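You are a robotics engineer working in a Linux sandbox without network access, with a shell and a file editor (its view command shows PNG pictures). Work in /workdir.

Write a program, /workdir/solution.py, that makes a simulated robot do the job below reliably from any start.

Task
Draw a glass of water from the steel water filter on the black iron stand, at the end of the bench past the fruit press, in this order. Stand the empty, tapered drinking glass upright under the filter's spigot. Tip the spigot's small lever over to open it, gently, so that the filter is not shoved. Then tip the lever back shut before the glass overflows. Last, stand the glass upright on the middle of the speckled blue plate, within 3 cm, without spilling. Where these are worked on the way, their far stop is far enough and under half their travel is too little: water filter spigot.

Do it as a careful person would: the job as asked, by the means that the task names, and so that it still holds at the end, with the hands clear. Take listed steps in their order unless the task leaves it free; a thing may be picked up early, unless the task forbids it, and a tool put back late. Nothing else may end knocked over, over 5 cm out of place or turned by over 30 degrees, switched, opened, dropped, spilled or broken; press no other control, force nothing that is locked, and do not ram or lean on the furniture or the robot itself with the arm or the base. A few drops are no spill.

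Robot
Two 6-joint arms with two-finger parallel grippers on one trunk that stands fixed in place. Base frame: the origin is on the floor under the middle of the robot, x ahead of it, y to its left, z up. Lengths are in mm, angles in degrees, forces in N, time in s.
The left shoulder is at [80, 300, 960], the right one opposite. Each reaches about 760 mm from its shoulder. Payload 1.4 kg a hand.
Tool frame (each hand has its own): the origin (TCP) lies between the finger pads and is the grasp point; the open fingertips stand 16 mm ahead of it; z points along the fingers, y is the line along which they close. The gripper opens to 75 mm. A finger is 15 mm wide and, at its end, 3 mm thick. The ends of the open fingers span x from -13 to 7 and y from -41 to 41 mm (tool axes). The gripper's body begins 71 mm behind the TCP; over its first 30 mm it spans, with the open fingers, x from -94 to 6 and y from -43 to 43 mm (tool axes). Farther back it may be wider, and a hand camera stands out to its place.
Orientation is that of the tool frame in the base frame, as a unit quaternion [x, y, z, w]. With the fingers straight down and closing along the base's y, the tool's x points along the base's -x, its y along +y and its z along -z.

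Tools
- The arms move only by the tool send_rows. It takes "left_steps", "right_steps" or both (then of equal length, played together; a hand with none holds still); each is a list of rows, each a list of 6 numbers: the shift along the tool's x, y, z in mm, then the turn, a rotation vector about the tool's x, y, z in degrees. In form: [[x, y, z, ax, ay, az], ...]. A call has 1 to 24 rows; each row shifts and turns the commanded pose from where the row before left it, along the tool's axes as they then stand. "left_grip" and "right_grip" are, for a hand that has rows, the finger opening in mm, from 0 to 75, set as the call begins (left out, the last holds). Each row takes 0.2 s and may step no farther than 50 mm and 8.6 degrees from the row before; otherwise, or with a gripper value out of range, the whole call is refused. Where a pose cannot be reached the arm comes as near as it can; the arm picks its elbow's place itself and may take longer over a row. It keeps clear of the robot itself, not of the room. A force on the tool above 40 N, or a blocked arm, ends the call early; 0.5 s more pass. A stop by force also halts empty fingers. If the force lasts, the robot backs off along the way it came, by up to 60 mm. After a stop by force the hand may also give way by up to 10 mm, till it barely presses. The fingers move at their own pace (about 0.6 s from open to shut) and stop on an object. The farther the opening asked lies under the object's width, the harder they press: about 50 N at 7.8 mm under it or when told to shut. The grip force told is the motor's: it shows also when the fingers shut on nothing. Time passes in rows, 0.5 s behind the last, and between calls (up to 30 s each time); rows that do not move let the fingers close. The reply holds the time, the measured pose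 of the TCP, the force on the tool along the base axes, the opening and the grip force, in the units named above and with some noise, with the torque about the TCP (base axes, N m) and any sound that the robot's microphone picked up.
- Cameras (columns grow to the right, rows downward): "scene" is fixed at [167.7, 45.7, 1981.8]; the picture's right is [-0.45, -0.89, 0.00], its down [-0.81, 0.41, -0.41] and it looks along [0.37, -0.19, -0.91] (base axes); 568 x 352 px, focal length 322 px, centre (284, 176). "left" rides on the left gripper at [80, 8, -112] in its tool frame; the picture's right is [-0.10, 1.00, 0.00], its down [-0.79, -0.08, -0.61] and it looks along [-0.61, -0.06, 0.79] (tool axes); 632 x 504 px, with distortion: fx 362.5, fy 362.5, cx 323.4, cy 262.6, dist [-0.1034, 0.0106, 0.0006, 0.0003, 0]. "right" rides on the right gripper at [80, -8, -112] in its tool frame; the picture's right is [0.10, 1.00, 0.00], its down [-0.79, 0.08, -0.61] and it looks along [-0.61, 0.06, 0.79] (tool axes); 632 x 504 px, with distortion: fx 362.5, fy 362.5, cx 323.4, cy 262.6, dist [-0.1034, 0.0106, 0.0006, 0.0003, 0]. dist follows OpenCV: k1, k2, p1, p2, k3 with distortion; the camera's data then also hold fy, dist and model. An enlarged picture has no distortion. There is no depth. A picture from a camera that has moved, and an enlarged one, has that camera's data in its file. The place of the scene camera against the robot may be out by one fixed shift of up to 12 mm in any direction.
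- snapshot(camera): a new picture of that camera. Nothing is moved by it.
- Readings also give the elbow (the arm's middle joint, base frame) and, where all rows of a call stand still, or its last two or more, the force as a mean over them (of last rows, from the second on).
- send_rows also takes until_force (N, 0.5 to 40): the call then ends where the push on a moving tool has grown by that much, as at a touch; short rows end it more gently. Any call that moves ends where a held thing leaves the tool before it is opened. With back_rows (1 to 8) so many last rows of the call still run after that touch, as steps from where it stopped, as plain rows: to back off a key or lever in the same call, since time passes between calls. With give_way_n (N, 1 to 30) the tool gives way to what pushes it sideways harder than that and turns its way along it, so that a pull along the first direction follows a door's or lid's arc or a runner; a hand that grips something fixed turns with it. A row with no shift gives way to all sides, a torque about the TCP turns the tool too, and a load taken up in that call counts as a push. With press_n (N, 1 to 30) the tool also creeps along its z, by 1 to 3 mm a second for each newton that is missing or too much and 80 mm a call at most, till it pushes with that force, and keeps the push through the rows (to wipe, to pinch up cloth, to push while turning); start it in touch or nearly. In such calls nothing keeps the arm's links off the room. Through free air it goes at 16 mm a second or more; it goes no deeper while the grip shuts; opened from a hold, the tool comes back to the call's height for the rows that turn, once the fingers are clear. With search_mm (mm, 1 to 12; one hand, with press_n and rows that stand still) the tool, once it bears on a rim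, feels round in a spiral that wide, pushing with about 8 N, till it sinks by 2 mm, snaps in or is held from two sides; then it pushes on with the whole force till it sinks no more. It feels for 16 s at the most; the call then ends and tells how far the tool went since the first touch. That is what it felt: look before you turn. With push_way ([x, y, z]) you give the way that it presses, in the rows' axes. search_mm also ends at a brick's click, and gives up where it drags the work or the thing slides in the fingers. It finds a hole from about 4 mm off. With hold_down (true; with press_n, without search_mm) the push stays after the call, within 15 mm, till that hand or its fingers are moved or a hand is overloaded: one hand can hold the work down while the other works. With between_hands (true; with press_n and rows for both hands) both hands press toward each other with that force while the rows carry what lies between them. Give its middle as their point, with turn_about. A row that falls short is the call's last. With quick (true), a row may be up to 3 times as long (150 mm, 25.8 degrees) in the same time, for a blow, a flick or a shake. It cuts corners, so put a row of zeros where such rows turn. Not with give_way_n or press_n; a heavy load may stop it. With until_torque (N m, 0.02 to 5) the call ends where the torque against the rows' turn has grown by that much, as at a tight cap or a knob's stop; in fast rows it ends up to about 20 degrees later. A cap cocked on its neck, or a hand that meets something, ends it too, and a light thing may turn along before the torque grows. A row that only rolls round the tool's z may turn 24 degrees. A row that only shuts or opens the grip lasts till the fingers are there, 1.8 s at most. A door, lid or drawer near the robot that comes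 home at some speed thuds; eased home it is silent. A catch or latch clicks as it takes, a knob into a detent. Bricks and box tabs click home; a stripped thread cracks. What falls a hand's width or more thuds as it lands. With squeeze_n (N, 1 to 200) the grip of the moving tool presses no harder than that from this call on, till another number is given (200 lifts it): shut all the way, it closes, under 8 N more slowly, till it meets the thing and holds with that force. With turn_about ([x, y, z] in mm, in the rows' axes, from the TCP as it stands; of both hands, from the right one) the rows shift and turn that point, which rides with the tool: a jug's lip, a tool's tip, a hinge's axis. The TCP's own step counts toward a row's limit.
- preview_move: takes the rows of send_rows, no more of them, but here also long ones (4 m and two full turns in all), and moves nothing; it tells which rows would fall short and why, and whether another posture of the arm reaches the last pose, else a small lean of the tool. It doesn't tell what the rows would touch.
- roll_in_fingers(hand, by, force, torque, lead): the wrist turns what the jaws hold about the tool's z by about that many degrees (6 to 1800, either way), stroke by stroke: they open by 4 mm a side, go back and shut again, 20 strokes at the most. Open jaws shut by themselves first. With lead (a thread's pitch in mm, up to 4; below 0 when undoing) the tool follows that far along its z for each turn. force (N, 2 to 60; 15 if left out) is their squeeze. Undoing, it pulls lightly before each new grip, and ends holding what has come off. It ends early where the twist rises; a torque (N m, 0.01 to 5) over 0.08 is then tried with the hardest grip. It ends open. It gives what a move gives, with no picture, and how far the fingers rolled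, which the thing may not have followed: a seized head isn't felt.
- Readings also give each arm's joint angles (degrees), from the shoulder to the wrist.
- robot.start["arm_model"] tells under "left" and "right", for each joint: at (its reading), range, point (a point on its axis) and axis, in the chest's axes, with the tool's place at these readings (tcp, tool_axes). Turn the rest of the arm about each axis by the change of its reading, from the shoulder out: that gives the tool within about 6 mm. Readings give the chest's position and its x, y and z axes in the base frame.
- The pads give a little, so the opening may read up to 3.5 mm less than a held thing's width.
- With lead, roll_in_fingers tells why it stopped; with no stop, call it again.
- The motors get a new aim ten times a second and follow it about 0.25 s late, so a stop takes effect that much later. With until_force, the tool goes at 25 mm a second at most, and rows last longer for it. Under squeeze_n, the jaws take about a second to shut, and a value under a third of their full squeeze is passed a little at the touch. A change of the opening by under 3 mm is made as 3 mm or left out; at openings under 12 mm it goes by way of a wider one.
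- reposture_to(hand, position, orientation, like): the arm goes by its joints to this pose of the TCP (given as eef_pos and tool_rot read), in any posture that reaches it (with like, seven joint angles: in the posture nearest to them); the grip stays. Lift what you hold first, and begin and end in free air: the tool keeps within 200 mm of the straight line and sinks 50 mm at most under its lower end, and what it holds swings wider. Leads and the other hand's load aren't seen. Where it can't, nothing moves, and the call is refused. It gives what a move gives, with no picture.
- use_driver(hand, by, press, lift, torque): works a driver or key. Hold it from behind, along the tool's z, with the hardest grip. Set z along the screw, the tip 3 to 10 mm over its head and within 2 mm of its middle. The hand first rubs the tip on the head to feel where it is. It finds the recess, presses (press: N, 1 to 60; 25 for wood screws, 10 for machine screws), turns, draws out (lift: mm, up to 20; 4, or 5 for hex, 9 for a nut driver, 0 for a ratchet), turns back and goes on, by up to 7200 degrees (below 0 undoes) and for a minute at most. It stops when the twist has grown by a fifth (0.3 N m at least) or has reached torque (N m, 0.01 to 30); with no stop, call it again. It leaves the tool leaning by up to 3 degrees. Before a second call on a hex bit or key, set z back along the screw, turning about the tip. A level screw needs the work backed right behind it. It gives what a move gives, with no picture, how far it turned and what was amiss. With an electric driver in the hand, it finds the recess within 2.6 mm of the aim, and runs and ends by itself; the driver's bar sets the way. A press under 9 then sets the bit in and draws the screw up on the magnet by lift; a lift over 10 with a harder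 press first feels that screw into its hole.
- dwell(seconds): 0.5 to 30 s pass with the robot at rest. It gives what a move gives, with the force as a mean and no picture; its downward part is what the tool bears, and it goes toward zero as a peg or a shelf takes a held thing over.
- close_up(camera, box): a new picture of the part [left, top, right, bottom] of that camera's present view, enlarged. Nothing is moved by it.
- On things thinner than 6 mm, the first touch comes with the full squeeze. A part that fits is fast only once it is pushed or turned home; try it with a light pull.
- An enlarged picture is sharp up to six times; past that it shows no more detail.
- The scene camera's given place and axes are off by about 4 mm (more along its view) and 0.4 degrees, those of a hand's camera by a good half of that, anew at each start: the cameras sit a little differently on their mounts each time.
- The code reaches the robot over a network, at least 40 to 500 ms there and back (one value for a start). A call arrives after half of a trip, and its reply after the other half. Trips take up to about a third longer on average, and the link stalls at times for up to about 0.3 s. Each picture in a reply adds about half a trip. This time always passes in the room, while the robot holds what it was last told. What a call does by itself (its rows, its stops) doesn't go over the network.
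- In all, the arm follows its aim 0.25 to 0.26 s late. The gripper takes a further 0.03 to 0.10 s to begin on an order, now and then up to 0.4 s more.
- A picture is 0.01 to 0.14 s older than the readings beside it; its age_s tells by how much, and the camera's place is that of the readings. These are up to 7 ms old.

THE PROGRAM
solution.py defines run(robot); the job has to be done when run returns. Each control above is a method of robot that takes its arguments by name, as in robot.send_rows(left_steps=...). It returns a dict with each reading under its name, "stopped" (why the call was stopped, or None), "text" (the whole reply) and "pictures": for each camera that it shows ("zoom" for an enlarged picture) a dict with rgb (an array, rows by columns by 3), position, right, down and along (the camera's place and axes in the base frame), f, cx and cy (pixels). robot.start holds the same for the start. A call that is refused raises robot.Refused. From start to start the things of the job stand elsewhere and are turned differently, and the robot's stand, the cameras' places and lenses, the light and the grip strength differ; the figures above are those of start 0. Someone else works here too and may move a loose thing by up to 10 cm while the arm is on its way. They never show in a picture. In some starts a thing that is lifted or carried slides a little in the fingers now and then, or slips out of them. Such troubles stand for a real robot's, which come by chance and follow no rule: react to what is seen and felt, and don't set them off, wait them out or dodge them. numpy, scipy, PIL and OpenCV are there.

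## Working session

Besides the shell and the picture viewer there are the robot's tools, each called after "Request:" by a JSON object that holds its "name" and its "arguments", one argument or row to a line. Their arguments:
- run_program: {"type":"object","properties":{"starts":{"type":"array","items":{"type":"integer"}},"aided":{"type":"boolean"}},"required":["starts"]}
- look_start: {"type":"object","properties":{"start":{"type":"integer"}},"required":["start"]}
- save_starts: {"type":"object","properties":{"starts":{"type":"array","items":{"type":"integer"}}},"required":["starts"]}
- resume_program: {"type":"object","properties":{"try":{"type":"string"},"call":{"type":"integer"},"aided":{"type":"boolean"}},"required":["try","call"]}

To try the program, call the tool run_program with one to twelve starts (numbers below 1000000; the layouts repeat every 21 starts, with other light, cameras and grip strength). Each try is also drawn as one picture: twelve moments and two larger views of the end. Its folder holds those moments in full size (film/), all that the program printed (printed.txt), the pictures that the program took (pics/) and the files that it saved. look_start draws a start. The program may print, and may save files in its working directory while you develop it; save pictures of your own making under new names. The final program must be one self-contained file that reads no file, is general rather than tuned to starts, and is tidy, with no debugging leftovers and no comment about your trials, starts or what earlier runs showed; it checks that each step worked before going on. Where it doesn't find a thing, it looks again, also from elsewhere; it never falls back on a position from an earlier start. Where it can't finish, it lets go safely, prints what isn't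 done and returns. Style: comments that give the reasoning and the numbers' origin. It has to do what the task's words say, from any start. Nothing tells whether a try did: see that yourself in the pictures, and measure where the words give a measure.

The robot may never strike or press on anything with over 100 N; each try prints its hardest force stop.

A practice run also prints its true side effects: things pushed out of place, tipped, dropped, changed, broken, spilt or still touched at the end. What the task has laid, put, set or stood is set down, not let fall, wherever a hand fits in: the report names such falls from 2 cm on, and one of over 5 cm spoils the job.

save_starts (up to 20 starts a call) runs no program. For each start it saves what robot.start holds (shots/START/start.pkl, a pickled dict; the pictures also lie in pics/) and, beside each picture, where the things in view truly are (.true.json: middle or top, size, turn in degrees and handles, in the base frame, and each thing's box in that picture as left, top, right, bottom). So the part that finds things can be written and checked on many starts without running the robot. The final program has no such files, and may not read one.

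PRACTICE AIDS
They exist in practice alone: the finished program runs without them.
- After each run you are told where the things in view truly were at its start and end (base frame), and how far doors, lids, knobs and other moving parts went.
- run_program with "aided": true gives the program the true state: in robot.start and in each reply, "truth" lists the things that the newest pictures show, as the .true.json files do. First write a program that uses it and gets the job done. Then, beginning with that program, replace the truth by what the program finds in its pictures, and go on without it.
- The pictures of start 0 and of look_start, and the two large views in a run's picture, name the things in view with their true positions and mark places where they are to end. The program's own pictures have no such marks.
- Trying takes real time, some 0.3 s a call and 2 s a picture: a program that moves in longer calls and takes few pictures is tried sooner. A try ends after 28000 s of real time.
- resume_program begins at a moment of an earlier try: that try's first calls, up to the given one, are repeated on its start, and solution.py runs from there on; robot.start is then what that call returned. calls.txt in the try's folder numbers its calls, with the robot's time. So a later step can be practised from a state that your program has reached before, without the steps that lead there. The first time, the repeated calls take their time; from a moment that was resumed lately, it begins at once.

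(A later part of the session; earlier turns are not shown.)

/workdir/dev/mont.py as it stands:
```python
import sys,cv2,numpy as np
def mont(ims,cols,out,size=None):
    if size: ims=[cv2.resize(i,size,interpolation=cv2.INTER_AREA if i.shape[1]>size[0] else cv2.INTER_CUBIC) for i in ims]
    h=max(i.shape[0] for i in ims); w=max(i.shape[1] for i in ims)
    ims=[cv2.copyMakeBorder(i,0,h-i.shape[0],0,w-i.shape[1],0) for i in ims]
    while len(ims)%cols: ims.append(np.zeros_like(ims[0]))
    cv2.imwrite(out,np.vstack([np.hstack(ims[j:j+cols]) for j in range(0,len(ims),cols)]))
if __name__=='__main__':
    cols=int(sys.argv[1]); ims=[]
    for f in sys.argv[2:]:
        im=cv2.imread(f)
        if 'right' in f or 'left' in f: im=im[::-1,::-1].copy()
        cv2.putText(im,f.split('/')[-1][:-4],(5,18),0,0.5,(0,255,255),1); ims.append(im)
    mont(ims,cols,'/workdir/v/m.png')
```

```bash
cd /workdir; sed -n 1,420p solution.py
```

```text
"""Draw a glass of water from the filter's spigot and stand it on the blue plate.

Things are found by fitting their outlines to pictures. The scene camera gives a
first guess, and the hand's camera measures again from near by: the arm's
readings are a centimetre or two off, but what the hand sees next to itself is not.

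The right hand takes the glass from the side and stands it under the spigot. It
pinches the lever and turns it over, while the left hand's camera watches the
water rise, and turns it back when the glass is four fifths full. Then the glass
is carried, low and upright, to the plate's middle. A step that goes wrong ends
with the spigot shut and the glass put down, and begins again with a new look.

Lengths are in mm and angles in degrees, in the base frame unless said otherwise.
"""
import time

import cv2
import numpy as np
from scipy.ndimage import gaussian_filter1d
from scipy.spatial.transform import Rotation

UP = np.array([0.0, 0.0, 1.0])


class Trouble(Exception):
    """A step that cannot be finished; the text says what went wrong."""


class Stopped(Trouble):
    """A move that ended early: a knock, a slip, or a pose out of reach."""


# ---------------------------------------------------------------- geometry

def turn(vector):
    """The rotation matrix of a rotation vector in degrees."""
    return Rotation.from_rotvec(np.radians(vector)).as_matrix()


def turn_vector(matrix):
    """The rotation vector, in degrees, of a rotation matrix."""
    return np.degrees(Rotation.from_matrix(matrix).as_rotvec())


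def level(yaw):
    """The level unit vector with this heading."""
    return np.array([np.cos(np.radians(yaw)), np.sin(np.radians(yaw)), 0.0])


def heading(vector):
    return np.degrees(np.arctan2(vector[1], vector[0]))


def apart(one, other):
    """The distance between two places, seen from above."""
    return np.hypot(one[0] - other[0], one[1] - other[1])


def attitude(yaw, pitch):
    """Tool axes for fingers that head along yaw, dip by pitch and close level.

    The camera then hangs below the hand: the wrist cannot roll it on top.
    """
    along = level(yaw) * np.cos(np.radians(pitch)) - UP * np.sin(np.radians(pitch))
    across = level(yaw + 90)
    return np.column_stack([np.cross(across, along), across, along])


def grid(*axes):
    """All combinations of the given values, one to a row."""
    return np.stack(np.meshgrid(*axes, indexing="ij"), -1).reshape(-1, len(axes))


def span(half, step):
    """Values from about -half to half, with 0 among them."""
    count = int(round(half / step))
    return step * np.arange(-count, count + 1.0)


def ring(radius, height, count=48):
    angle = np.arange(count) * 2 * np.pi / count
    return np.column_stack([radius * np.cos(angle), radius * np.sin(angle), np.full(count, float(height))])


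def rounded_box(low, high, radius):
    """Points whose convex hull is a box with rounded edges."""
    corners = grid(*zip(np.add(low, radius), np.subtract(high, radius)))
    outward = np.sign(corners - np.add(low, high) / 2)
    fan = grid((0, 1), (0, 1), (0, 1))[1:]
    fan = fan / np.linalg.norm(fan, axis=1, keepdims=True)
    return (corners[:, None] + radius * outward[:, None] * fan).reshape(-1, 3)


# ---------------------------------------------------------------- pictures

class View:
    """A picture, its camera, and the colour cues that set the things apart.

    The cues are logarithms and only their steps across an outline count, so
    brightness and colour cast drop out.
    """

    def __init__(self, picture, shift=0.0):
        self.rgb = picture["rgb"].astype(np.float32)
        self.origin = np.array(picture["position"], float) + shift
        self.axes = np.array([picture[key] for key in ("right", "down", "along")], float)
        self.focal = np.array([picture["f"], picture.get("fy") or picture["f"]], float)
        self.centre = np.array([picture["cx"], picture["cy"]], float) - 0.5  # pixels count from their middles here
        lens = picture.get("dist")
        self.lens = None if lens is None else np.array(lens, float)
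        self.size = np.array(self.rgb.shape[1::-1])
        self.clear = np.ones(self.rgb.shape[:2], np.float32)
        self.cues = {}

    def project(self, points):
        """The pixels of these points. Those far outside the picture are clipped, where the lens model fails."""
        local = (np.asarray(points, float) - self.origin) @ self.axes.T
        flat = np.clip(local[..., :2] / np.maximum(local[..., 2:], 1.0), -1.6, 1.6)
        if self.lens is not None:
            k1, k2, p1, p2, k3 = self.lens
            x, y = flat[..., 0], flat[..., 1]
            r2 = x * x + y * y
            gain = 1 + r2 * (k1 + r2 * (k2 + r2 * k3))
            flat = np.stack([x * gain + 2 * p1 * x * y + p2 * (r2 + 2 * x * x),
                             y * gain + 2 * p2 * x * y + p1 * (r2 + 2 * y * y)], -1)
        return self.centre + self.focal * flat

    def scale(self, point):
        """Pixels to the millimetre at this point."""
        return self.focal[0] / max((point - self.origin) @ self.axes[2], 1.0)

    def hide(self, points):
        """Leave out the part of the picture that this convex body covers."""
        hull = cv2.convexHull(np.round(self.project(points)).astype(np.int32))
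        cv2.fillConvexPoly(self.clear, hull, 0.0)

    def cue(self, name, blur):
        """The cue as a picture, blurred by so many pixels."""
        key = name, round(max(blur, 0.5), 1)
        if key not in self.cues:
            # The added grey levels keep the grain of dark pixels from swelling.
            red, green, blue = np.log(cv2.GaussianBlur(self.rgb, (0, 0), key[1]) + 12).transpose(2, 0, 1)
            self.cues[key] = {"teal": green - np.maximum(red, blue), "blue": blue - red,
                              "dark": -np.log(np.exp(red) + np.exp(green))}[name]
        return self.cues[key]

    @staticmethod
    def read(image, pixels):
        """The image's values at these pixels, 0 outside it."""
        maps = pixels.reshape(-1, pixels.shape[-2], 2).astype(np.float32)
        return cv2.remap(image, maps, None, cv2.INTER_LINEAR).reshape(pixels.shape[:-1])


class Shape:
    """A thing as convex parts, found in pictures by the outline that they make.

    A state is [x, y, z, turn about x, y, z (degrees)], then any joint angle.
    """

    cue = "dark"   # the cue, which is higher inside the outline than outside
    step = 0.3     # a step of the cue that counts in full
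    solid = True   # whether the parts hide each other
    middle = 0.0   # the height of its middle over its origin
    size = 100.0   # its greatest extent
    pitch = 1.0    # the step in which it is sought from near by; a fit closes a gap of twice that
    play = (0,)    # degrees by which its heading and its joint may differ from a guess
    enough = 0.7   # the share of the outline that has to show; chance edges give under half

    def parts(self, state):
        """The vertices of each convex part, in the thing's own axes."""
        raise NotImplementedError

    def points(self, state):
        return np.vstack(self.parts(state)) @ turn(state[3:6]).T + state[:3]

    def loops(self, view, state, pixels):
        """The vertex numbers along each outline, with the inside to the right."""
        first = 0
        for part in self.parts(state):
            hull = cv2.convexHull(pixels[first:first + len(part)].astype(np.float32), returnPoints=False)
            yield first + np.append(hull, hull[0])
            first += len(part)

    def outline(self, view, state, count):
        """About `count` even samples of the outline.

        Gives each one's weights over the vertices, and its outward normal in the picture.
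        """
        pixels = view.project(self.points(state))
        loops = list(self.loops(view, state, pixels))
        sides = [np.diff(pixels[loop], axis=0) for loop in loops]
        lengths = [np.linalg.norm(side, axis=1) + 1e-9 for side in sides]
        spacing = sum(length.sum() for length in lengths) / count
        weights, normals = [], []
        for loop, side, length in zip(loops, sides, lengths):
            ends = np.cumsum(length)
            for at in np.arange(spacing / 2, ends[-1], spacing):
                k = np.searchsorted(ends, at)
                weight = np.zeros(len(pixels))
                weight[loop[k]] = (ends[k] - at) / length[k]
                weight[loop[k + 1]] += 1 - weight[loop[k]]
                normal = np.array([side[k, 1], -side[k, 0]]) / length[k]
                beside = tuple(weight @ pixels + normal * 1.5 * view.scale(state[:3]))
                if not (self.solid and any(cv2.pointPolygonTest(pixels[other].astype(np.float32), beside, False) > 0
                                           for other in loops if other is not loop)):
                    weights.append(weight)
                    normals.append(normal)
        return np.array(weights).reshape(-1, len(pixels)), np.array(normals).reshape(-1, 2)

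    def sweep(self, view, state, shifts, width):
        """Score the outline (-1 to 1) at each shift of the state, comparing `width` mm to both sides of it."""
        weights, normals = self.outline(view, state, 60)
        points = weights @ self.points(state)
        reach = max(width * view.scale(state[:3]), 1.2)
        image = view.cue(self.cue, reach / 2.5)
        scores = []
        for some in np.array_split(shifts, len(shifts) // 4000 + 1):
            pixels = view.project(points + some[:, None])
            inner, outer = pixels - reach * normals, pixels + reach * normals
            seen = np.minimum(view.read(view.clear, inner), view.read(view.clear, outer)) > 0.99
            rise = np.tanh((view.read(image, inner) - view.read(image, outer)) / self.step)
            # A partly hidden outline is judged by what shows, as long as most of it does.
            scores.append((rise * seen).sum(1) / np.maximum(seen.sum(1), 0.7 * max(len(points), 1)))
        return np.concatenate(scores)

    def search(self, view, state, half, pitch, count):
        """The `count` best (score, state) on the level plane within `half` (x, y) of the state.

        The plane is swept in tiles, because the outline changes with the angle it is seen from.
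        """
        cell = grid(span(60, pitch), span(60, pitch), [0.0])
        places, scores = [np.zeros((0, 3))], [np.zeros(0)]
        for tile in state[:3] + grid(span(half[0], 120), span(half[1], 120), [0.0]):
            pixel = view.project(tile + cell)
            if (tile - view.origin) @ view.axes[2] > 100 and ((pixel > 0) & (pixel < view.size)).all(1).any():
                places.append(tile + cell)
                scores.append(self.sweep(view, np.r_[tile, state[3:]], cell, 0.8 * pitch))
        places, scores, best = np.vstack(places), np.concatenate(scores), []
        while len(best) < count and scores.max(initial=0) > 0:
            k = np.argmax(scores)
            best.append((scores[k], np.r_[places[k], state[3:]]))
            scores[np.linalg.norm(places - places[k], axis=1) < 40] = 0  # nearer ones are the same thing
        return best

    def edges(self, view, state, reach):
        """The best edge within `reach` mm of each outline sample.

        Gives the samples' weights and normals, the edges' pixels and their strengths.
        """
        weights, normals = self.outline(view, state, 160)
        pixels = view.project(weights @ self.points(state))
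        scale = view.scale(state[:3])
        reach = max(reach * scale, 1.5)
        soft = max(reach / 4, 0.8)
        offsets = span(reach + 3 * soft, 0.5)
        lines = pixels[:, None] + offsets[:, None] * normals[:, None]
        image = view.cue(self.cue, 0.7)
        # Averaging a little way along the edge tames the grain.
        profile = np.mean([view.read(image, lines + k * scale * normals[:, None, ::-1] * [1, -1])
                           for k in (-1, -0.5, 0, 0.5, 1)], axis=0)
        # A step blurred by s samples has a greatest slope of 1 / (2.5 s), so a full step comes out as 1.
        drop = -gaussian_filter1d(profile, 2 * soft, axis=1, order=1) * 2 * np.hypot(soft, 1) * 2.5 / self.step
        peaks = (drop >= np.roll(drop, 1, 1)) & (drop > np.roll(drop, -1, 1)) & (np.abs(offsets) <= reach)
        best = np.argmax(peaks * np.tanh(drop) * np.exp(-0.5 * (offsets / reach) ** 2), axis=1)
        best, rows = np.clip(best, 1, len(offsets) - 2), np.arange(len(best))
        before, peak, after = (drop[rows, best + k] for k in (-1, 0, 1))
        between = np.clip(0.5 * (after - before) / np.maximum(2 * peak - before - after, 1e-6), -1, 1)
        seen = view.read(view.clear, lines).min(1) > 0.99
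        strength = np.clip(peak, 0, 1) * peaks[rows, best]
        found = pixels + (offsets[best] + 0.5 * between)[:, None] * normals
        return weights[seen], normals[seen], found[seen], strength[seen]

    def fit(self, view, prior, spread):
        """Pull the outline onto the picture's edges, looking less far each round.

        `spread` tells how far each number may stray from `prior`; 0 holds it.
        Gives the state and the share of the outline that has an edge on it.
        """
        state, spread = np.array(prior, float), np.array(spread, float)
        free = np.flatnonzero(spread)
        for reach in self.pitch * np.array([2, 1.6, 1.2, 0.9, 0.7, 0.5]):
            weights, normals, found, strength = self.edges(view, state, reach)
            if len(found) < 30:
                return state, 0.0
            scale = view.scale(state[:3])
            tolerance = max(reach / 3 * scale, 0.7)

            def misses(trial):
                return ((view.project(weights @ self.points(trial)) - found) * normals).sum(1) / tolerance

            slopes = np.column_stack([(misses(state + 0.05 * np.eye(len(state))[k]) - misses(state)) / 0.05
                                      for k in free])
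            for _ in range(4):  # least squares, in which edges that belong to something else count ever less
                miss = misses(state)
                trust = strength / (1 + miss ** 2) ** 2
                state[free] -= np.linalg.solve(
                    slopes.T @ (trust[:, None] * slopes) + np.diag(spread[free] ** -2),
                    slopes.T @ (trust * miss) + (state - prior)[free] / spread[free] ** 2)
        # Half of the 160 samples have to be in view for a full share.
        on_edge = (np.abs(misses(state)) < 2) & (strength > 0.25)
        return state, on_edge.sum() / max(len(found), 80)

    def best_fit(self, view, seeds, shifts, spread):
        """The best of several fits, for a near miss can lock onto the wrong edges.

        Each seed is tried at the two shifts at which its outline scores highest.
        """
        fits = []
        for seed in seeds:
            scores = self.sweep(view, seed, shifts, self.pitch)
            for _ in range(2):
                shift = shifts[np.argmax(scores)]
                scores[np.linalg.norm(shifts - shift, axis=1) < 1.5 * self.pitch] = -1
                fits.append(self.fit(view, np.r_[seed[:3] + shift, seed[3:]], spread))
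        return max(fits, key=lambda fit: fit[1])

    def measure(self, view, guess, slack, spread):
        """Fit a thing that lies within `slack` mm of the guess, from seven depths along the view."""
        seeds = [np.r_[guess[:3] + depth * view.axes[2], guess[3:]] for depth in span(slack, slack / 3)]
        across = grid(span(slack, self.pitch), span(slack, self.pitch), [0.0]) @ view.axes
        return self.best_fit(view, seeds, across, spread)


# ---------------------------------------------------------------- the things
# Their sizes are measured off the cameras' pictures. Their places are not given here.

class Fingertips(Shape):
    """The ends of the open fingers, in tool axes, as the hand's camera sees them."""

    solid = False
    EDGE = np.array([[-24.8, 37.6, -9.5], [-5.6, 37.5, 14.5], [5.4, 37.7, 15.9], [7, 39.8, 14.9], [7, 44.3, -10]])

    def parts(self, state):
        return [self.EDGE, self.EDGE * [1, -1, 1]]

    def loops(self, view, state, pixels):
        return [np.arange(5), np.arange(9, 4, -1)]


class Glass(Shape):
    """The glass, with its origin in the middle of its foot.

    Each wall adds a step of teal to what lies behind it, so there are edges
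    along the outline, the rim's lower arc and the inner floor's lower arc.
    """

    cue, step, solid, middle, size, pitch = "teal", 0.06, False, 57.0, 140.0, 2.0
    enough = 0.6  # its edges are faint
    HEIGHT, RIM, FOOT, WALL, FLOOR = 115.0, 35.5, 28.6, 3.0, 8.0
    WEIGHT = 2.0  # N: these sizes make 80 ml of glass, at 2.5 g each

    def radius(self, height):
        return self.FOOT + (self.RIM - self.FOOT) * height / self.HEIGHT

    def volume(self, height):
        """The millilitres that it holds up to this height: a cone's frustum."""
        low, high = self.radius(self.FLOOR) - self.WALL, self.radius(height) - self.WALL
        return np.pi * (height - self.FLOOR) * (low ** 2 + low * high + high ** 2) / 3000

    def parts(self, state):
        return [np.vstack([ring(self.FOOT, 0), ring(self.RIM, self.HEIGHT)]),
                ring(self.RIM - self.WALL / 2, self.HEIGHT), ring(self.radius(self.FLOOR) - self.WALL, self.FLOOR)]

    def loops(self, view, state, pixels):
        outline = next(super().loops(view, state, pixels))
        eye = turn(state[3:6]).T @ (view.origin - state[:3])
        if eye[2] > 1.5 * np.hypot(*eye[:2]):  # from steeply above, the arcs merge with the outline
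            return [outline]
        # The third of each ring that faces the eye. Rings have 48 vertices; the rim's begin at 96, the floor's at 144.
        near = int(round(heading(eye) / 7.5)) + np.arange(-8, 9)
        rim = near if eye[2] > self.HEIGHT else near[::-1] + 24
        return [outline, 96 + rim % 48, 144 + near[::-1] % 48]

    def measure_held(self, view, state, pinch, axle):
        """Fit the glass between two pads, which press along `axle` through the point `pinch`.

        It can have slid between them, at most down to its rim, and swung about that line.
        Staying as it was is far likelier, so any other fit has to be clearly better.
        """
        same = self.fit(view, state, [0.15, 0.15, 0.15, 0.1, 0.1, 0])
        spread, outward = [3, 3, 4, 3, 3, 0], np.cross(axle, UP)
        # No seed lies farther out: a smaller outline would lock onto the inside of the wall.
        seeds = [np.r_[pinch + turn(swing * axle) @ (state[:3] - pinch) + depth * outward, state[3:] + swing * axle]
                 for swing, depth in grid(span(20, 10), (-6, 0))]
        shifts = grid(span(4, 2), np.arange(-46, 25, 2)) @ [axle, UP]
        other = max(self.fit(view, state, spread), self.best_fit(view, seeds, shifts, spread), key=lambda fit: fit[1])
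        return other if other[1] > same[1] + 0.1 else same

    def plausible(self, view, state):
        """Unlike a mug or a full jar, the glass only tints and dims the bench a little, and evenly."""
        weights, normals = self.outline(view, state, 60)
        edge = view.project(weights @ self.points(state))
        inner = np.vstack([edge + (edge.mean(0) - edge) * share for share in (0.15, 0.3, 0.55, 0.8)])
        outer = edge + 6 * view.scale(state[:3]) * normals
        teal, blue, dark = (np.median(view.read(image, inner)) - np.median(view.read(image, outer))
                            for image in (view.cue(cue, 0.6) for cue in ("teal", "blue", "dark")))
        uneven = np.ptp(np.percentile(view.read(view.cue("blue", 0.6), inner), [15, 85]))
        # Wide bounds around the tint of one wall and floor of glass over wood.
        return 0.03 < teal < 0.35 and 0.08 < blue < 0.6 and -0.05 < dark < 0.4 and uneven < 0.25


class Plate(Shape):
    """The plate's rim, with the origin on the bench under its middle."""

    cue, step, middle, size, pitch = "blue", 0.4, 15.0, 240.0, 3.4
    enough = 0.55  # the arm or the glass may cover part of it
    RADIUS, HEIGHT, WELL = 112.5, 22.0, 5.0  # the well is the flat middle that the glass stands on

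    def parts(self, state):
        return [np.vstack([ring(self.RADIUS, self.HEIGHT, 96), ring(70, 0)])]


class Spigot(Shape):
    """The spigot: block, nozzle and lever. The origin is the lever's pivot on top of the block.

    Its x runs toward the tank. The state's last number is the lever's lean toward the tank.
    """

    middle, size, pitch, play = -7.0, 65.0, 1.5, (3, 15)
    SHUT = -25.0    # open, the lever leans as far the other way
```

```bash
cd /workdir; cat src/40_arm.py
```

```text
# ---------------------------------------------------------------- the arms

def legs(rows):
    """Shares (0 to 1) of a way that would take so many rows at full pace, eased and split into calls."""
    # A half cosine peaks at 1.57 times its mean pace; a call has 24 rows at most.
    rows = max(1.6 * rows, 2)
    calls = int(np.ceil(rows / 24))
    ease = (1 - np.cos(np.linspace(0, np.pi, int(np.ceil(rows / calls)) + 1)[1:])) / 2
    return [(call + ease) / calls for call in range(calls)]


class Arm(Camera):
    """One arm and its camera.

    The joints are soft, so the command has to lead the place that is meant:
    aim = plan + drag + load + sag, joint by joint. Drag is friction, and follows
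    the way a joint last turned. The load is the weight in the hand. Sag is the
    rest, and is learnt after each free move.
    The wrist also stands some degrees off its readings. That bias is learnt from
    how upright things seem to lean, and `place` and `axes` are corrected for it.
    """

    wobble = 3.0  # the hand lies 2 to 6 degrees from where it is read
    JOINTS = [0, 1, 3, 4, 5, 6]  # the third reading belongs to no joint
    # Degrees of lead that friction takes; on the low side, so that corrections do not overshoot.
    FRICTION = np.array([0.2, 0.45, 0.45, 0.35, 0.2, 0.2])
    STIFFNESS = np.array([80, 80, 80, 10, 10, 10])  # N m per radian, from how far the joints give under a load
    REACH = 680.0   # mm from the shoulder at which it can stand a glass; the elbow is straight at 710
    MOST_SAG = 1.5  # degrees; an arm that lags by more is held up by something, and must not push on

    def __init__(self, robot, name):
        super().__init__(robot, name)
        self.side = 1 if name == "left" else -1  # the arms and hands mirror each other in y
        start = robot.start
        model, chest = start["arm_model"][name], np.array(start["chest position"])
        self.zero = np.array(model["at"])[self.JOINTS]
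        self.limits = np.array(model["range"])[self.JOINTS]
        self.pivots = np.array(model["point"])[self.JOINTS] + chest
        self.axles = np.array(model["axis"])[self.JOINTS]
        self.tool = np.array(model["tcp"]) + chest, Rotation.from_matrix(np.array(model["tool_axes"]).T).as_matrix()
        self.bias = np.zeros(6)
        self.clicks = 0  # how many have been heard in this arm's calls
        self.note(start)
        self.forget_lead()
        # The camera on its mount, in tool axes; calibrate() finds the mount's error.
        self.camera = self.shifted(start["pictures"][name], self.read, (np.zeros(3), np.eye(3)))
        self.mount = np.zeros(3)

    def note(self, reply):
        """Take in the readings of a reply."""
        self.time, self.opening = reply["time"], reply[self.name + "_grip_width"]
        self.clicks += "click" in reply.get("text", "")
        self.read = (np.array(reply[self.name + "_eef_pos"]),
                     Rotation.from_quat(reply[self.name + "_tool_rot"]).as_matrix())
        # The model is some millimetres off, so take the angles that put its tool just where the tool is read.
        angles = np.array(reply[self.name + "_joint angles"])[self.JOINTS]
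        solved = self.solve(*self.read, angles)
        self.angles = (angles if solved is None else solved) + self.bias
        self.place, self.axes, _ = self.forward(self.angles)

    def forget_lead(self):
        """Start afresh from a command that lies where the tool is, as it does after a stop."""
        self.aim, self.drag = self.read, np.zeros(6)
        self.relax()

    def relax(self):
        """Mean to stay where the tool is, and neither to bear nor to push anything."""
        self.plan, self.load, self.sag = self.angles, 0.0, np.zeros(6)

    def forward(self, angles):
        """The tool's place and axes at these joint angles, and their slopes per degree."""
        rotation, offset, pivots, axles = np.eye(3), np.zeros(3), [], []
        for pivot, axle, joint in zip(self.pivots, self.axles, turn(self.axles * (angles - self.zero)[:, None])):
            pivots.append(rotation @ pivot + offset)
            axles.append(rotation @ axle)
            offset = offset + rotation @ (pivot - joint @ pivot)
            rotation = rotation @ joint
        place = rotation @ self.tool[0] + offset
        slopes = np.vstack([np.radians(np.cross(axles, place - np.array(pivots))).T, np.array(axles).T])
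        return place, rotation @ self.tool[1], slopes

    def solve(self, place, axes, near=None):
        """Joint angles within their limits that reach this pose, or None."""
        angles = self.angles if near is None else near
        for _ in range(40):
            now, now_axes, slopes = self.forward(angles)
            error = np.r_[place - now, turn_vector(axes @ now_axes.T)]
            if np.abs(error).max() < 0.02:
                return angles
            change = np.linalg.solve(slopes.T @ slopes + 1e-3 * np.eye(6), slopes.T @ error)
            angles = np.clip(angles + change * min(1, 20 / np.abs(change).max()), *self.limits.T)
        return None

    def radial(self, place):
        """The heading from the shoulder to a place: the one in which the arm reaches farthest."""
        return heading(place[:3] - self.pivots[0])

    def reaches(self, place):
        """Whether it can stand a glass at this place."""
        return apart(place, self.pivots[0]) < self.REACH

    def follow(self, path, free=True, grip=None, load=None, **options):
        """Send the joints along a path, a row to each posture. `free` says that nothing is touched.

        A new `load` (N) is taken up evenly on the way. Raises Stopped if the call ends early.
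        """
        rows, last, (place, axes) = [], self.plan, self.aim
        loads = np.linspace(self.load, self.load if load is None else load, len(path) + 1)[1:]
        for angles, borne in zip(path, loads):
            # The drag flips over quickly when a joint turns back, but not at once, which would jerk the water.
            self.drag = np.clip(self.drag + 4 * (angles - last), -self.FRICTION, self.FRICTION)
            levers = np.degrees(self.forward(angles)[2][2]) / 1000
            lead = self.drag + self.sag + np.degrees(borne * levers / self.STIFFNESS)
            goal, goal_axes, _ = self.forward(angles + lead - self.bias)
            row = np.r_[axes.T @ (goal - place), turn_vector(axes.T @ goal_axes)]
            # A row may have 50 mm and 8.6 degrees; the next one makes up for what is cut off.
            row /= max(1, np.linalg.norm(row[:3]) / 49, np.linalg.norm(row[3:]) / 8.5)
            last, place, axes = angles, place + axes @ row[:3], axes @ turn(row[3:])
            rows.append(row.tolist())
        if grip is not None:
            options[self.name + "_grip"] = float(grip)
        reply = self.robot.send_rows(**{self.name + "_steps": rows}, **options)
        self.plan, self.aim, self.load = last, (place, axes), loads[-1]
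        self.note(reply)
        if reply["stopped"] or "out of reach" in reply["text"]:
            self.forget_lead()
            raise Stopped(reply["stopped"] or "a pose is out of reach")
        if free:
            self.sag = np.clip(self.sag + self.plan - self.angles, -self.MOST_SAG, self.MOST_SAG)
            self.plan = self.angles

    def trace(self, pose, rows, **options):
        """Follow pose(t) for t from 0 to 1, which would take so many rows at full pace."""
        path = [self.plan]
        for t in np.concatenate(legs(rows)):
            path.append(self.solve(*pose(t), path[-1]))
            if path[-1] is None:
                raise Stopped("a pose is out of reach")
        for leg in np.split(np.array(path[1:]), len(legs(rows))):
            self.follow(leg, **options)

    def move(self, place, axes=None, stride=30.0, **options):
        """Go straight to a pose, at most `stride` mm and 6 degrees a row; the lead has to fit in a row too."""
        start, start_axes, _ = self.forward(self.plan)
        twist = np.zeros(3) if axes is None else turn_vector(axes @ start_axes.T)
        self.trace(lambda t: (start + (place - start) * t, turn(twist * t) @ start_axes),
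                   max(np.linalg.norm(place - start) / stride, np.linalg.norm(twist) / 6), **options)

    def reach(self, place, axes, stride, tolerance):
        """Go straight to a pose, and correct until the reading is within `tolerance` mm of it."""
        for _ in range(5):
            self.move(place, axes, stride)
            if np.linalg.norm(place - self.place) < tolerance:
                break

    def swing(self, place, axes):
        """Go through free air by turning the joints evenly, which keeps them inside their limits."""
        start, goal = self.plan, self.solve(place, axes)
        if goal is None:
            raise Stopped("a pose is out of reach")
        rates = [self.forward(start + (goal - start) * t)[2] @ (goal - start) for t in np.linspace(0, 1, 7)]
        # 38 mm and 6 degrees a row leave room for the lead.
        for leg in legs(max(max(np.linalg.norm(rate[:3]) / 38, np.linalg.norm(rate[3:]) / 6) for rate in rates)):
            self.follow([start + (goal - start) * t for t in leg])

    def rise(self, height):
        """Go straight up to a height. A hand that hangs down tips outward meanwhile, to spare the wrist's limit."""
        if self.place[2] < height:
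            tip = -35 * level(self.radial(self.place) + 90) * (self.axes[2, 2] < -0.95)
            self.move(np.r_[self.place[:2], height], turn(tip) @ self.axes)

    def grip(self, opening, squeeze=200):
        """Set the fingers and wait until they are there."""
        self.follow([self.plan], free=False, grip=opening, squeeze_n=squeeze)

    def bear(self, load):
        """Take up a weight (N) on the spot, or hand it over to what lies under it."""
        if abs(load - self.load) > 0.01:
            self.follow([self.plan] * 5, free=False, load=load)

    def pause(self, seconds):
        self.note(self.robot.dwell(seconds=seconds))

    @staticmethod
    def shifted(picture, old, new):
        """A picture's camera data, carried along from one pose (place, axes) of the tool to another."""
        rotation = new[1] @ old[1].T
        return dict(picture, position=new[0] + rotation @ (np.array(picture["position"]) - old[0]),
                    **{key: rotation @ picture[key] for key in ("right", "down", "along")})

    def calibrate(self):
        """Find the camera's mount error from where the first picture shows the open fingertips."""
        view, tips = View(self.camera), Fingertips()
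        # Three times the mount's stated error, which is greatest along the view.
        shifts = grid(span(6, 1.2), span(6, 1.2), span(15, 2.5)) @ view.axes
        state = np.r_[shifts[np.argmax(tips.sweep(view, np.zeros(6), shifts, 1.0))], 0, 0, 0]
        state, share = tips.fit(view, state, [4, 4, 4, 0, 0, 0.2])
        if share > tips.enough:
            self.mount = -state[:3]

    def view(self, picture=None):
        """A picture of this hand's camera as a View, with the hand itself left out."""
        taken_at = self.read if picture else (np.zeros(3), np.eye(3))
        view = View(self.shifted(picture or self.camera, taken_at, (self.place, self.axes)), self.axes @ self.mount)
        # The gripper's parts in tool axes, with a millimetre or two to spare.
        finger = np.array([[8, -0.5, 17], [-7, -0.5, 16], [-26, -0.5, -9], [-80, -0.5, -70], [8, -0.5, -70],
                           [8, 4, 16], [8, 23, -56], [8, 23, -70]]) + [0, self.opening / 2, 0]
        rack = grid((-20, 8), self.side * (self.opening / 2 + np.array([23, -35])), (-61, -70))
        rail = grid((-94, 7), (-50, 50), (-70, -90))
        for part in (finger, finger * [1, -1, 1], rack, rail):
            view.hide(self.place + part @ self.axes.T)
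        return view

    def sight_standing(self, shape, guess, slack):
        """Sight a thing that stands upright, and put its seeming lean down to the wrist's bias."""
        state = self.sight(shape, np.r_[guess[:3], 0, 0, guess[5:]], slack)
        if state is None:
            return None
        place, axes, slopes = self.forward(self.angles)
        change = np.r_[0, 0, 0, -np.linalg.pinv(slopes[3:5, 3:]) @ state[3:5]]
        self.bias, self.angles, self.plan = self.bias + change, self.angles + change, self.plan + change
        self.place, self.axes, _ = self.forward(self.angles)
        return np.r_[self.place + self.axes @ axes.T @ (state[:3] - place), 0, 0, state[5:]]

    def seek(self, shape, around, half):
        """The state of a standing thing within `half` (x, y) of a state, or None.

        Three heights are tried, for the hand's own height is not sure.
        """
        view = self.look()
        found = [hit for rise in (0, -20, 20)
                 for hit in shape.search(view, np.r_[around[:3] + rise * UP, around[3:]], half, 5, 2)]
        for _, guess in sorted(found, key=lambda hit: -hit[0])[:4]:
            state = self.sight_standing(shape, guess, 25)
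            if state is not None:
                return state
        return None


class Hold:
    """How the glass sits in the fingers: its foot and its axis, in tool axes."""

    # The camera's housing reaches about 2 cm under its lens, and has to clear the edge of the plate's rim.
    LENS_OVER_FOOT = 34.0

    def __init__(self, hand, glass):
        self.hand = hand
        self.note(glass)
        self.first_foot = self.foot

    def note(self, glass):
        """Take it that the glass is now in this state."""
        hand = self.hand
        self.foot, self.axis = hand.axes.T @ (glass[:3] - hand.place), hand.axes.T @ turn(glass[3:6]) @ UP
        self.opening = hand.opening

    def glass(self):
        """The glass's state, wherever the hand now is."""
        hand = self.hand
        return np.r_[hand.place + hand.axes @ self.foot, np.degrees(np.cross(UP, hand.axes @ self.axis))]

    def pose(self, foot, twist=0.0):
        """The pose that holds the glass upright with its foot at this place, turned by `twist` degrees.

        A glass that has ridden up or swung is left leaning a little, if the camera would come too low.
        """
        axes = turn(twist * UP) @ turn(-self.glass()[3:]) @ self.hand.axes
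        while (axes @ (self.hand.camera["position"] - self.foot))[2] < self.LENS_OVER_FOOT:
            axes = turn(0.5 * axes[:, 1]) @ axes
        return foot - axes @ self.foot, axes

    def check(self):
        """Take note of how the glass sits now. Tells whether it is in the fingers at all."""
        hand, glass = self.hand, self.glass()
        # It is 57 mm wide at its foot and 71 at its rim, and the pads give by up to 3.5.
        if not 53 < hand.opening < 73:
            return False
        state, share = GLASS.measure_held(hand.look(), glass, hand.place, hand.axes[:, 1])
        if share >= 0.55:  # a little less than for a free glass, since the fingers shade it
            self.note(state)
        elif abs(hand.opening - self.opening) > 1:
            # Unseen, a slide still shows: the fingers' opening follows the taper.
            glass[2] -= (hand.opening - self.opening) * GLASS.HEIGHT / (2 * (GLASS.RIM - GLASS.FOOT))
            self.note(glass)
        return True

    def slid(self):
        """Whether its foot has moved by 1 cm since it was gripped, which is more than the pads give."""
        return np.linalg.norm(self.foot - self.first_foot) > 10
```

```bash
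cd /workdir; sed -n 1,300p src/60_job.py
```

```text
# ---------------------------------------------------------------- the job

class Job:
    """The right hand does the work. The left one watches the water, and takes over if the plate lies far off."""

    # The part of a bench of usual height that the arms can reach: its middle, and half its depth and width.
    BENCH, BENCH_HALF = np.array([560.0, 0.0, 900.0, 0, 0, 0]), (240, 600)
    TRIES = 7       # of a step; each slide of the glass costs one
    CLEAR = 190.0   # height over the bench at which a hand passes over glass, jars and mugs

    # The glass is taken from the side, a little over its middle, where the 75 mm jaws have 5 mm to spare
    # on each side. At this pitch the camera under the hand clears the bench, and the gripper's top the spigot.
    GRASP, PITCH = 66.0, 25.0
    LOW, HIGH = 16.0, 34.0  # carrying heights: just clear of the bench, and clear of the plate's rim
    LANE = 135.0            # this far in front of the spigot, the glass passes the press and the stand's legs
    AROUND_PLATE = 170.0    # this far from the plate's middle, the glass's foot is 3 cm clear of the rim
    SHORT = 8.0             # the glass stops this short of the plate's middle: things behind the plate may overhang it
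    STAGE = 80.0            # the hold is checked this often, so that a glass that has slid is not dragged far

    # The lever snaps to the nearer end of its 50 degrees, so a turn of 35 is enough either way. The arm
    # reaches no steeper pitch out there, and at a lower one the camera would come near the glass.
    SHUT_PITCH, OPEN_PITCH = -24.0, 11.0
    # The TCP from the pivot, for level fingers: their lower edge is 7 mm under it, and so clears the block by 9.
    PINCH = np.array([-3.0, 0.0, 16.0])

    FLOW = 25.0       # ml/s of the open spigot, from the rise of the level; the gauge checks it on the way
    PORTION = 220.0   # ml: four fifths of the glass's depth, which leaves 2 cm for carrying
    GLASSFUL = 140.0  # ml: with less it is topped up; with more, there is no room for the shortest draw
    # Seconds' worth of full flow that run while the lever is turned open, and while it is turned back.
    OPENING, SHUTTING = 0.6, 1.4

    def __init__(self, robot):
        self.overhead, self.hand, self.other = Overhead(robot), Arm(robot, "right"), Arm(robot, "left")
        # The last two come from a picture that shows nothing to fit.
        self.mishaps = Trouble, robot.Refused, ValueError, cv2.error
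        self.bench = self.BENCH.copy()
        self.plate = self.spigot = self.glass = None
        self.hold = None        # a Hold, while the glass is held
        self.facing = False     # whether the open hand stands right in front of the glass
        self.open_since = None  # the time since which the spigot may be open
        self.water = 0.0        # the millilitres that have been drawn
        self.stood = False      # whether the glass has been seen standing under the spigot
        self.served = False     # whether it has been seen standing on the plate's middle

    def do(self):
        for step in (self.survey, self.fill_glass, self.stand_on_plate):
            if not self.persist(step):
                break
        for step, done in (("stand the glass under the spigot", self.stood),
                           ("draw a glass of water", self.water >= self.GLASSFUL),
                           ("shut the spigot", self.open_since is None),
                           ("stand the glass on the plate", self.served)):
            if not done:
                print("Not done:", step)

    def persist(self, step):
        """Do a step; after a mishap, get clear and begin it again with a new look. Tells whether it got done."""
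        for _ in range(self.TRIES):
            try:
                step()
                return True
            except self.mishaps as mishap:
                print("Trouble:", mishap)
                self.get_clear()
        return False

    def get_clear(self):
        """Shut the spigot, put the glass down and draw both hands back, as far as each can be done."""
        for step in (self.shut_spigot, self.avoid_rim, self.put_down, self.let_go, lambda: self.park(self.other)):
            try:
                step()
            except self.mishaps as mishap:
                print("Trouble in getting clear:", mishap)

    # ------------------------------------------------------------ finding things

    def survey(self):
        """First guesses, while the resting arms hide nothing. The plate's size tells the bench's height."""
        self.hand.calibrate()
        self.other.calibrate()
        self.plate = next(self.overhead.seek(PLATE, self.bench, self.BENCH_HALF), None)
        if self.plate is not None:
            self.bench[2] = self.plate[2]
        self.spigot = next(self.overhead.seek(SPIGOT, self.anywhere(SPIGOT), self.BENCH_HALF), None)
        self.glass = next(self.overhead.seek(GLASS, self.bench, self.BENCH_HALF), None)

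    def anywhere(self, shape):
        """The state of a thing that stands in the middle of the bench."""
        if shape is SPIGOT:
            return np.r_[self.bench[:3] + SPIGOT.HEIGHT * UP, 0, 0, 0, SPIGOT.SHUT]
        return self.bench

    def hints(self, shape, last=None):
        """Places at which to look for a thing: where it last was, then what the scene camera and the hand see.

        The hand goes to three lookouts, 35 degrees apart so that their views overlap,
        and so uncovers other parts of the scene camera's view too.
        """
        hand = self.hand
        if last is not None:
            yield last
        yield from self.overhead.seek(shape, self.anywhere(shape), self.BENCH_HALF)
        for yaw in hand.side * np.array([20, -15, -50]):
            self.lift_hand()
            hand.swing(np.r_[(hand.pivots[0] + 330 * level(yaw))[:2], self.bench[2] + self.CLEAR], attitude(yaw, 50))
            state = hand.seek(shape, self.anywhere(shape), self.BENCH_HALF)
            if state is not None:
                yield state
            yield from self.overhead.seek(shape, self.anywhere(shape), self.BENCH_HALF)

    def lift_hand(self):
        """Bring a hand that is lower than the glass's rim above the things on the bench, before it goes across."""
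        self.facing = False
        if self.hand.place[2] < self.bench[2] + GLASS.HEIGHT + 15:
            self.hand.rise(self.bench[2] + self.CLEAR - 10)

    def park(self, arm):
        """Take an arm out of the scene camera's way: as near to its shoulder as the elbow stays beside the trunk."""
        arm.rise(self.bench[2] + self.CLEAR)
        arm.swing(np.r_[arm.pivots[0][:2] + [270, 0], self.bench[2] + self.CLEAR], attitude(0, 55))

    def find_spigot(self):
        """Measure the spigot with the empty hand: it cannot be seen well through the glass."""
        hand = self.hand
        for guess in self.hints(SPIGOT, self.spigot):
            yaw = hand.radial(guess)
            pose = self.beside(guess, yaw, 115, 25, self.PITCH)  # far enough off for a guess that is 6 cm out
            if hand.solve(*pose) is None:
                continue
            self.lift_hand()
            hand.swing(*pose)
            # The first look allows for a wrist that is 6 degrees off; the second has the spigot in its middle.
            state = hand.sight_standing(SPIGOT, guess, 60)
            state = None if state is None else hand.sight_standing(SPIGOT, state, 12)
            if state is not None:
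                self.spigot, self.bench[2] = state, state[2] - SPIGOT.HEIGHT
                return
        raise Trouble("the spigot is not to be seen")

    @staticmethod
    def beside(place, yaw, back, height, pitch):
        """The pose that faces a place along a heading, from so far back and so high over it."""
        return place[:3] + height * UP - back * level(yaw), attitude(yaw, pitch)

    def approach(self, glass):
        """The heading along which to take the glass.

        Straight out is best. A near glass is taken aslant, for an upper arm that leans
        back by over 22 degrees puts the elbow behind the robot, where no camera looks.
        """
        radial = self.hand.radial(glass)
        for yaw in radial + self.hand.side * np.arange(0, 51, 10):
            postures = [self.hand.solve(*self.beside(glass, yaw, back, self.GRASP, self.PITCH)) for back in (65, 0)]
            if all(angles is not None and angles[1] > -22 for angles in postures):
                break
        return yaw

    def overlook(self, guess):
        """Look for the glass from above its rim, where a glass that has been moved is not in the way."""
        hand = self.hand
        for _ in range(3):
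            guess = np.r_[guess[:2], self.bench[2:]]
            yaw = np.clip(self.approach(guess), hand.radial(guess) - 35, hand.radial(guess) + 35)
            # Steeply from near by, or flatter and from farther off where the arm does not reach that.
            poses = [self.beside(guess, yaw, *view) for view in ((110, 150, 52), (170, 140, 36))]
            poses = [pose for pose in poses if hand.solve(*pose) is not None]
            if not poses:
                break
            self.lift_hand()
            hand.swing(*poses[0])
            state = hand.seek(GLASS, guess, (120, 120))  # it may have been moved by 10 cm
            if state is None or apart(state, guess) < 40:  # else look again, with it in the picture's middle
                return state
            guess = state
        return None

    def face_glass(self):
        """Stand off from the glass, far enough to see all of it and to leave the watcher's view free."""
        self.hand.move(*self.beside(self.glass, self.approach(self.glass), 115, 95, self.PITCH), stride=20)
        self.facing = True

    def find_glass(self):
        """Measure the standing glass from where the hand is, or else wherever there is a hint of it."""
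        state = self.hand.sight_standing(GLASS, self.glass, 25) if self.facing else None
        if state is None:
            sightings = map(self.overlook, self.hints(GLASS, self.glass))
            state = next((seen for seen in sightings if seen is not None), None)
        if state is None:
            raise Trouble("no standing glass is to be seen")
        self.glass = state

    def find_plate(self):
        self.plate = next(self.hints(PLATE), None)
        if self.plate is None:
            raise Trouble("the plate is not to be seen")

    # ------------------------------------------------------------ handling the glass

    def pick(self):
        """Close in on the glass in steps, measuring it anew after each, and grip it."""
        hand, yaw = self.hand, self.approach(self.glass)
        if hand.opening < 73:
            hand.grip(75)
        # 65 mm off the fingertips are in front of the glass, and 34 mm off they have 1 cm of room. They
        # stop short of its axis, which keeps the gripper's top farther from the spigot.
        for back, stride, tolerance in ((65, 25, 5), (34, 10, 2.5), (4, 10, 2.5)):
            hand.reach(*self.beside(self.glass, yaw, back, self.GRASP, self.PITCH), stride, tolerance)
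            self.facing = True
            state = hand.sight_standing(GLASS, self.glass, 15)
            if state is None:
                raise Trouble("the glass is no longer where the hand was going")
            self.glass = state
        self.bench[2] = self.glass[2]  # as this hand reads heights, in this posture
        hand.grip(0, squeeze=45)  # ten times the full glass's weight
        self.hold = Hold(hand, self.glass)
        self.check_hold()

    def check_hold(self):
        """See that the glass is in the fingers, and where: it may have slid."""
        hand, held = self.hand, self.hold.check()
        self.glass = self.hold.glass()
        if not held:
            # Fingers that have ridden up off the glass must not open inside its rim.
            self.hold = None
            hand.relax()
            hand.move(hand.place + 15 * UP, stride=8)
            raise Trouble("the glass is not in the fingers")

    def carry(self, place, height, yaw=None, stride=18, firm=True):
        """Bring the glass to a height over the bench at this place, with the fingers along `yaw`.

        At 18 mm a row, eased, the water's surface tilts by about a degree. `firm` asks for a new
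        grip after a slide; without it, the glass is lifted again as it now sits.
        """
        hand, hold, goal = self.hand, self.hold, np.r_[place[:2], self.bench[2] + height]
        hand.bear(GLASS.WEIGHT + 0.0098 * self.water)
        for _ in range(16):  # twice the stages of the longest way
            foot = hold.glass()[:3]
            lifting = foot[2] < goal[2] - 10
            share = 0 if lifting else 1 / max(np.ceil(apart(foot, goal) / self.STAGE), 1)
            twist = 0 if yaw is None else share * (yaw - heading(hand.axes[:, 2]))
            pose = hold.pose(np.r_[(foot + share * (goal - foot))[:2], goal[2]], twist)
            # The joints' friction leaves 2 or 3 mm of error, so only the last stage asks for that little.
            hand.reach(*pose, 8 if lifting else stride, 3.5 if share == 1 else 6)
            self.check_hold()
            if firm and hold.slid():
                raise Trouble("the glass has slid in the fingers")
            if np.linalg.norm(self.glass[:3] - goal) < 7:
                return
        raise Trouble("the glass does not get to where it is carried")

    def lower(self, place, height=0.0):
        """Lower the glass onto a top at this height over the bench.

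        Friction swamps the force readings, but the soft joints tell instead: once the arm stops
        bearing the weight, a glass that does not stand yet sinks on, by 15 mm or more.
        """
        hand, hold = self.hand, self.hold
        foot = np.r_[place[:2], self.bench[2] + height]
        for _ in range(4):
            hand.move(*hold.pose(foot), stride=4, free=False)
            hand.bear(0)
            self.glass = hold.glass()
            if self.glass[2] > foot[2] - 4:
                break
            foot[2] = self.glass[2] - 2

    def set_down(self, place, height=0.0):
        """Bring the glass exactly over a place, stand it there and let it go."""
        self.carry(place, height + 8, stride=8, firm=False)
        self.lower(place, height)
        self.let_go()

    def avoid_rim(self):
        """Bring a held glass that is near the plate's rim well inside or outside of it."""
        if self.hold is None:
            return
        self.hand.pause(1)  # fingers that have lost it take a moment to shut
        self.check_hold()
        off = np.inf if self.plate is None else max(apart(self.glass, self.plate), 1.0)
        if off < PLATE.RADIUS + GLASS.FOOT + 20:
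            wanted = min(off, self.SHORT) if off < PLATE.RADIUS - GLASS.FOOT else self.AROUND_PLATE
            place = self.plate[:3] + (self.glass - self.plate)[:3] * wanted / off
            if apart(place, self.glass) > 15 and self.hand.reaches(place):
                self.carry(place, self.HIGH, firm=False)

    def put_down(self):
        """Stand a glass that is still held on what lies under it."""
        if self.hold is not None:
            self.glass = self.hold.glass()
            on_plate = self.plate is not None and apart(self.glass, self.plate) < PLATE.RADIUS
            self.lower(self.glass, PLATE.WELL if on_plate else 0.0)

    def let_go(self):
        """Open the hand and draw it back, until the fingertips are 2 cm from a glass that was in it."""
        hand, slid = self.hand, self.hold is not None and self.hold.slid()
        self.hold, self.facing = None, False
        hand.relax()
        hand.grip(75)
        yaw = heading(hand.axes[:, 2])
```

```bash
cd /workdir/runs/030_start220/pics; python3 /workdir/dev/mont.py 3 038_right.png 041_right.png 043_right.png 046_right.png 053_right.png 060_right.png 089_right.png 166_right.png 169_right.png
```

```text
(no output)
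```

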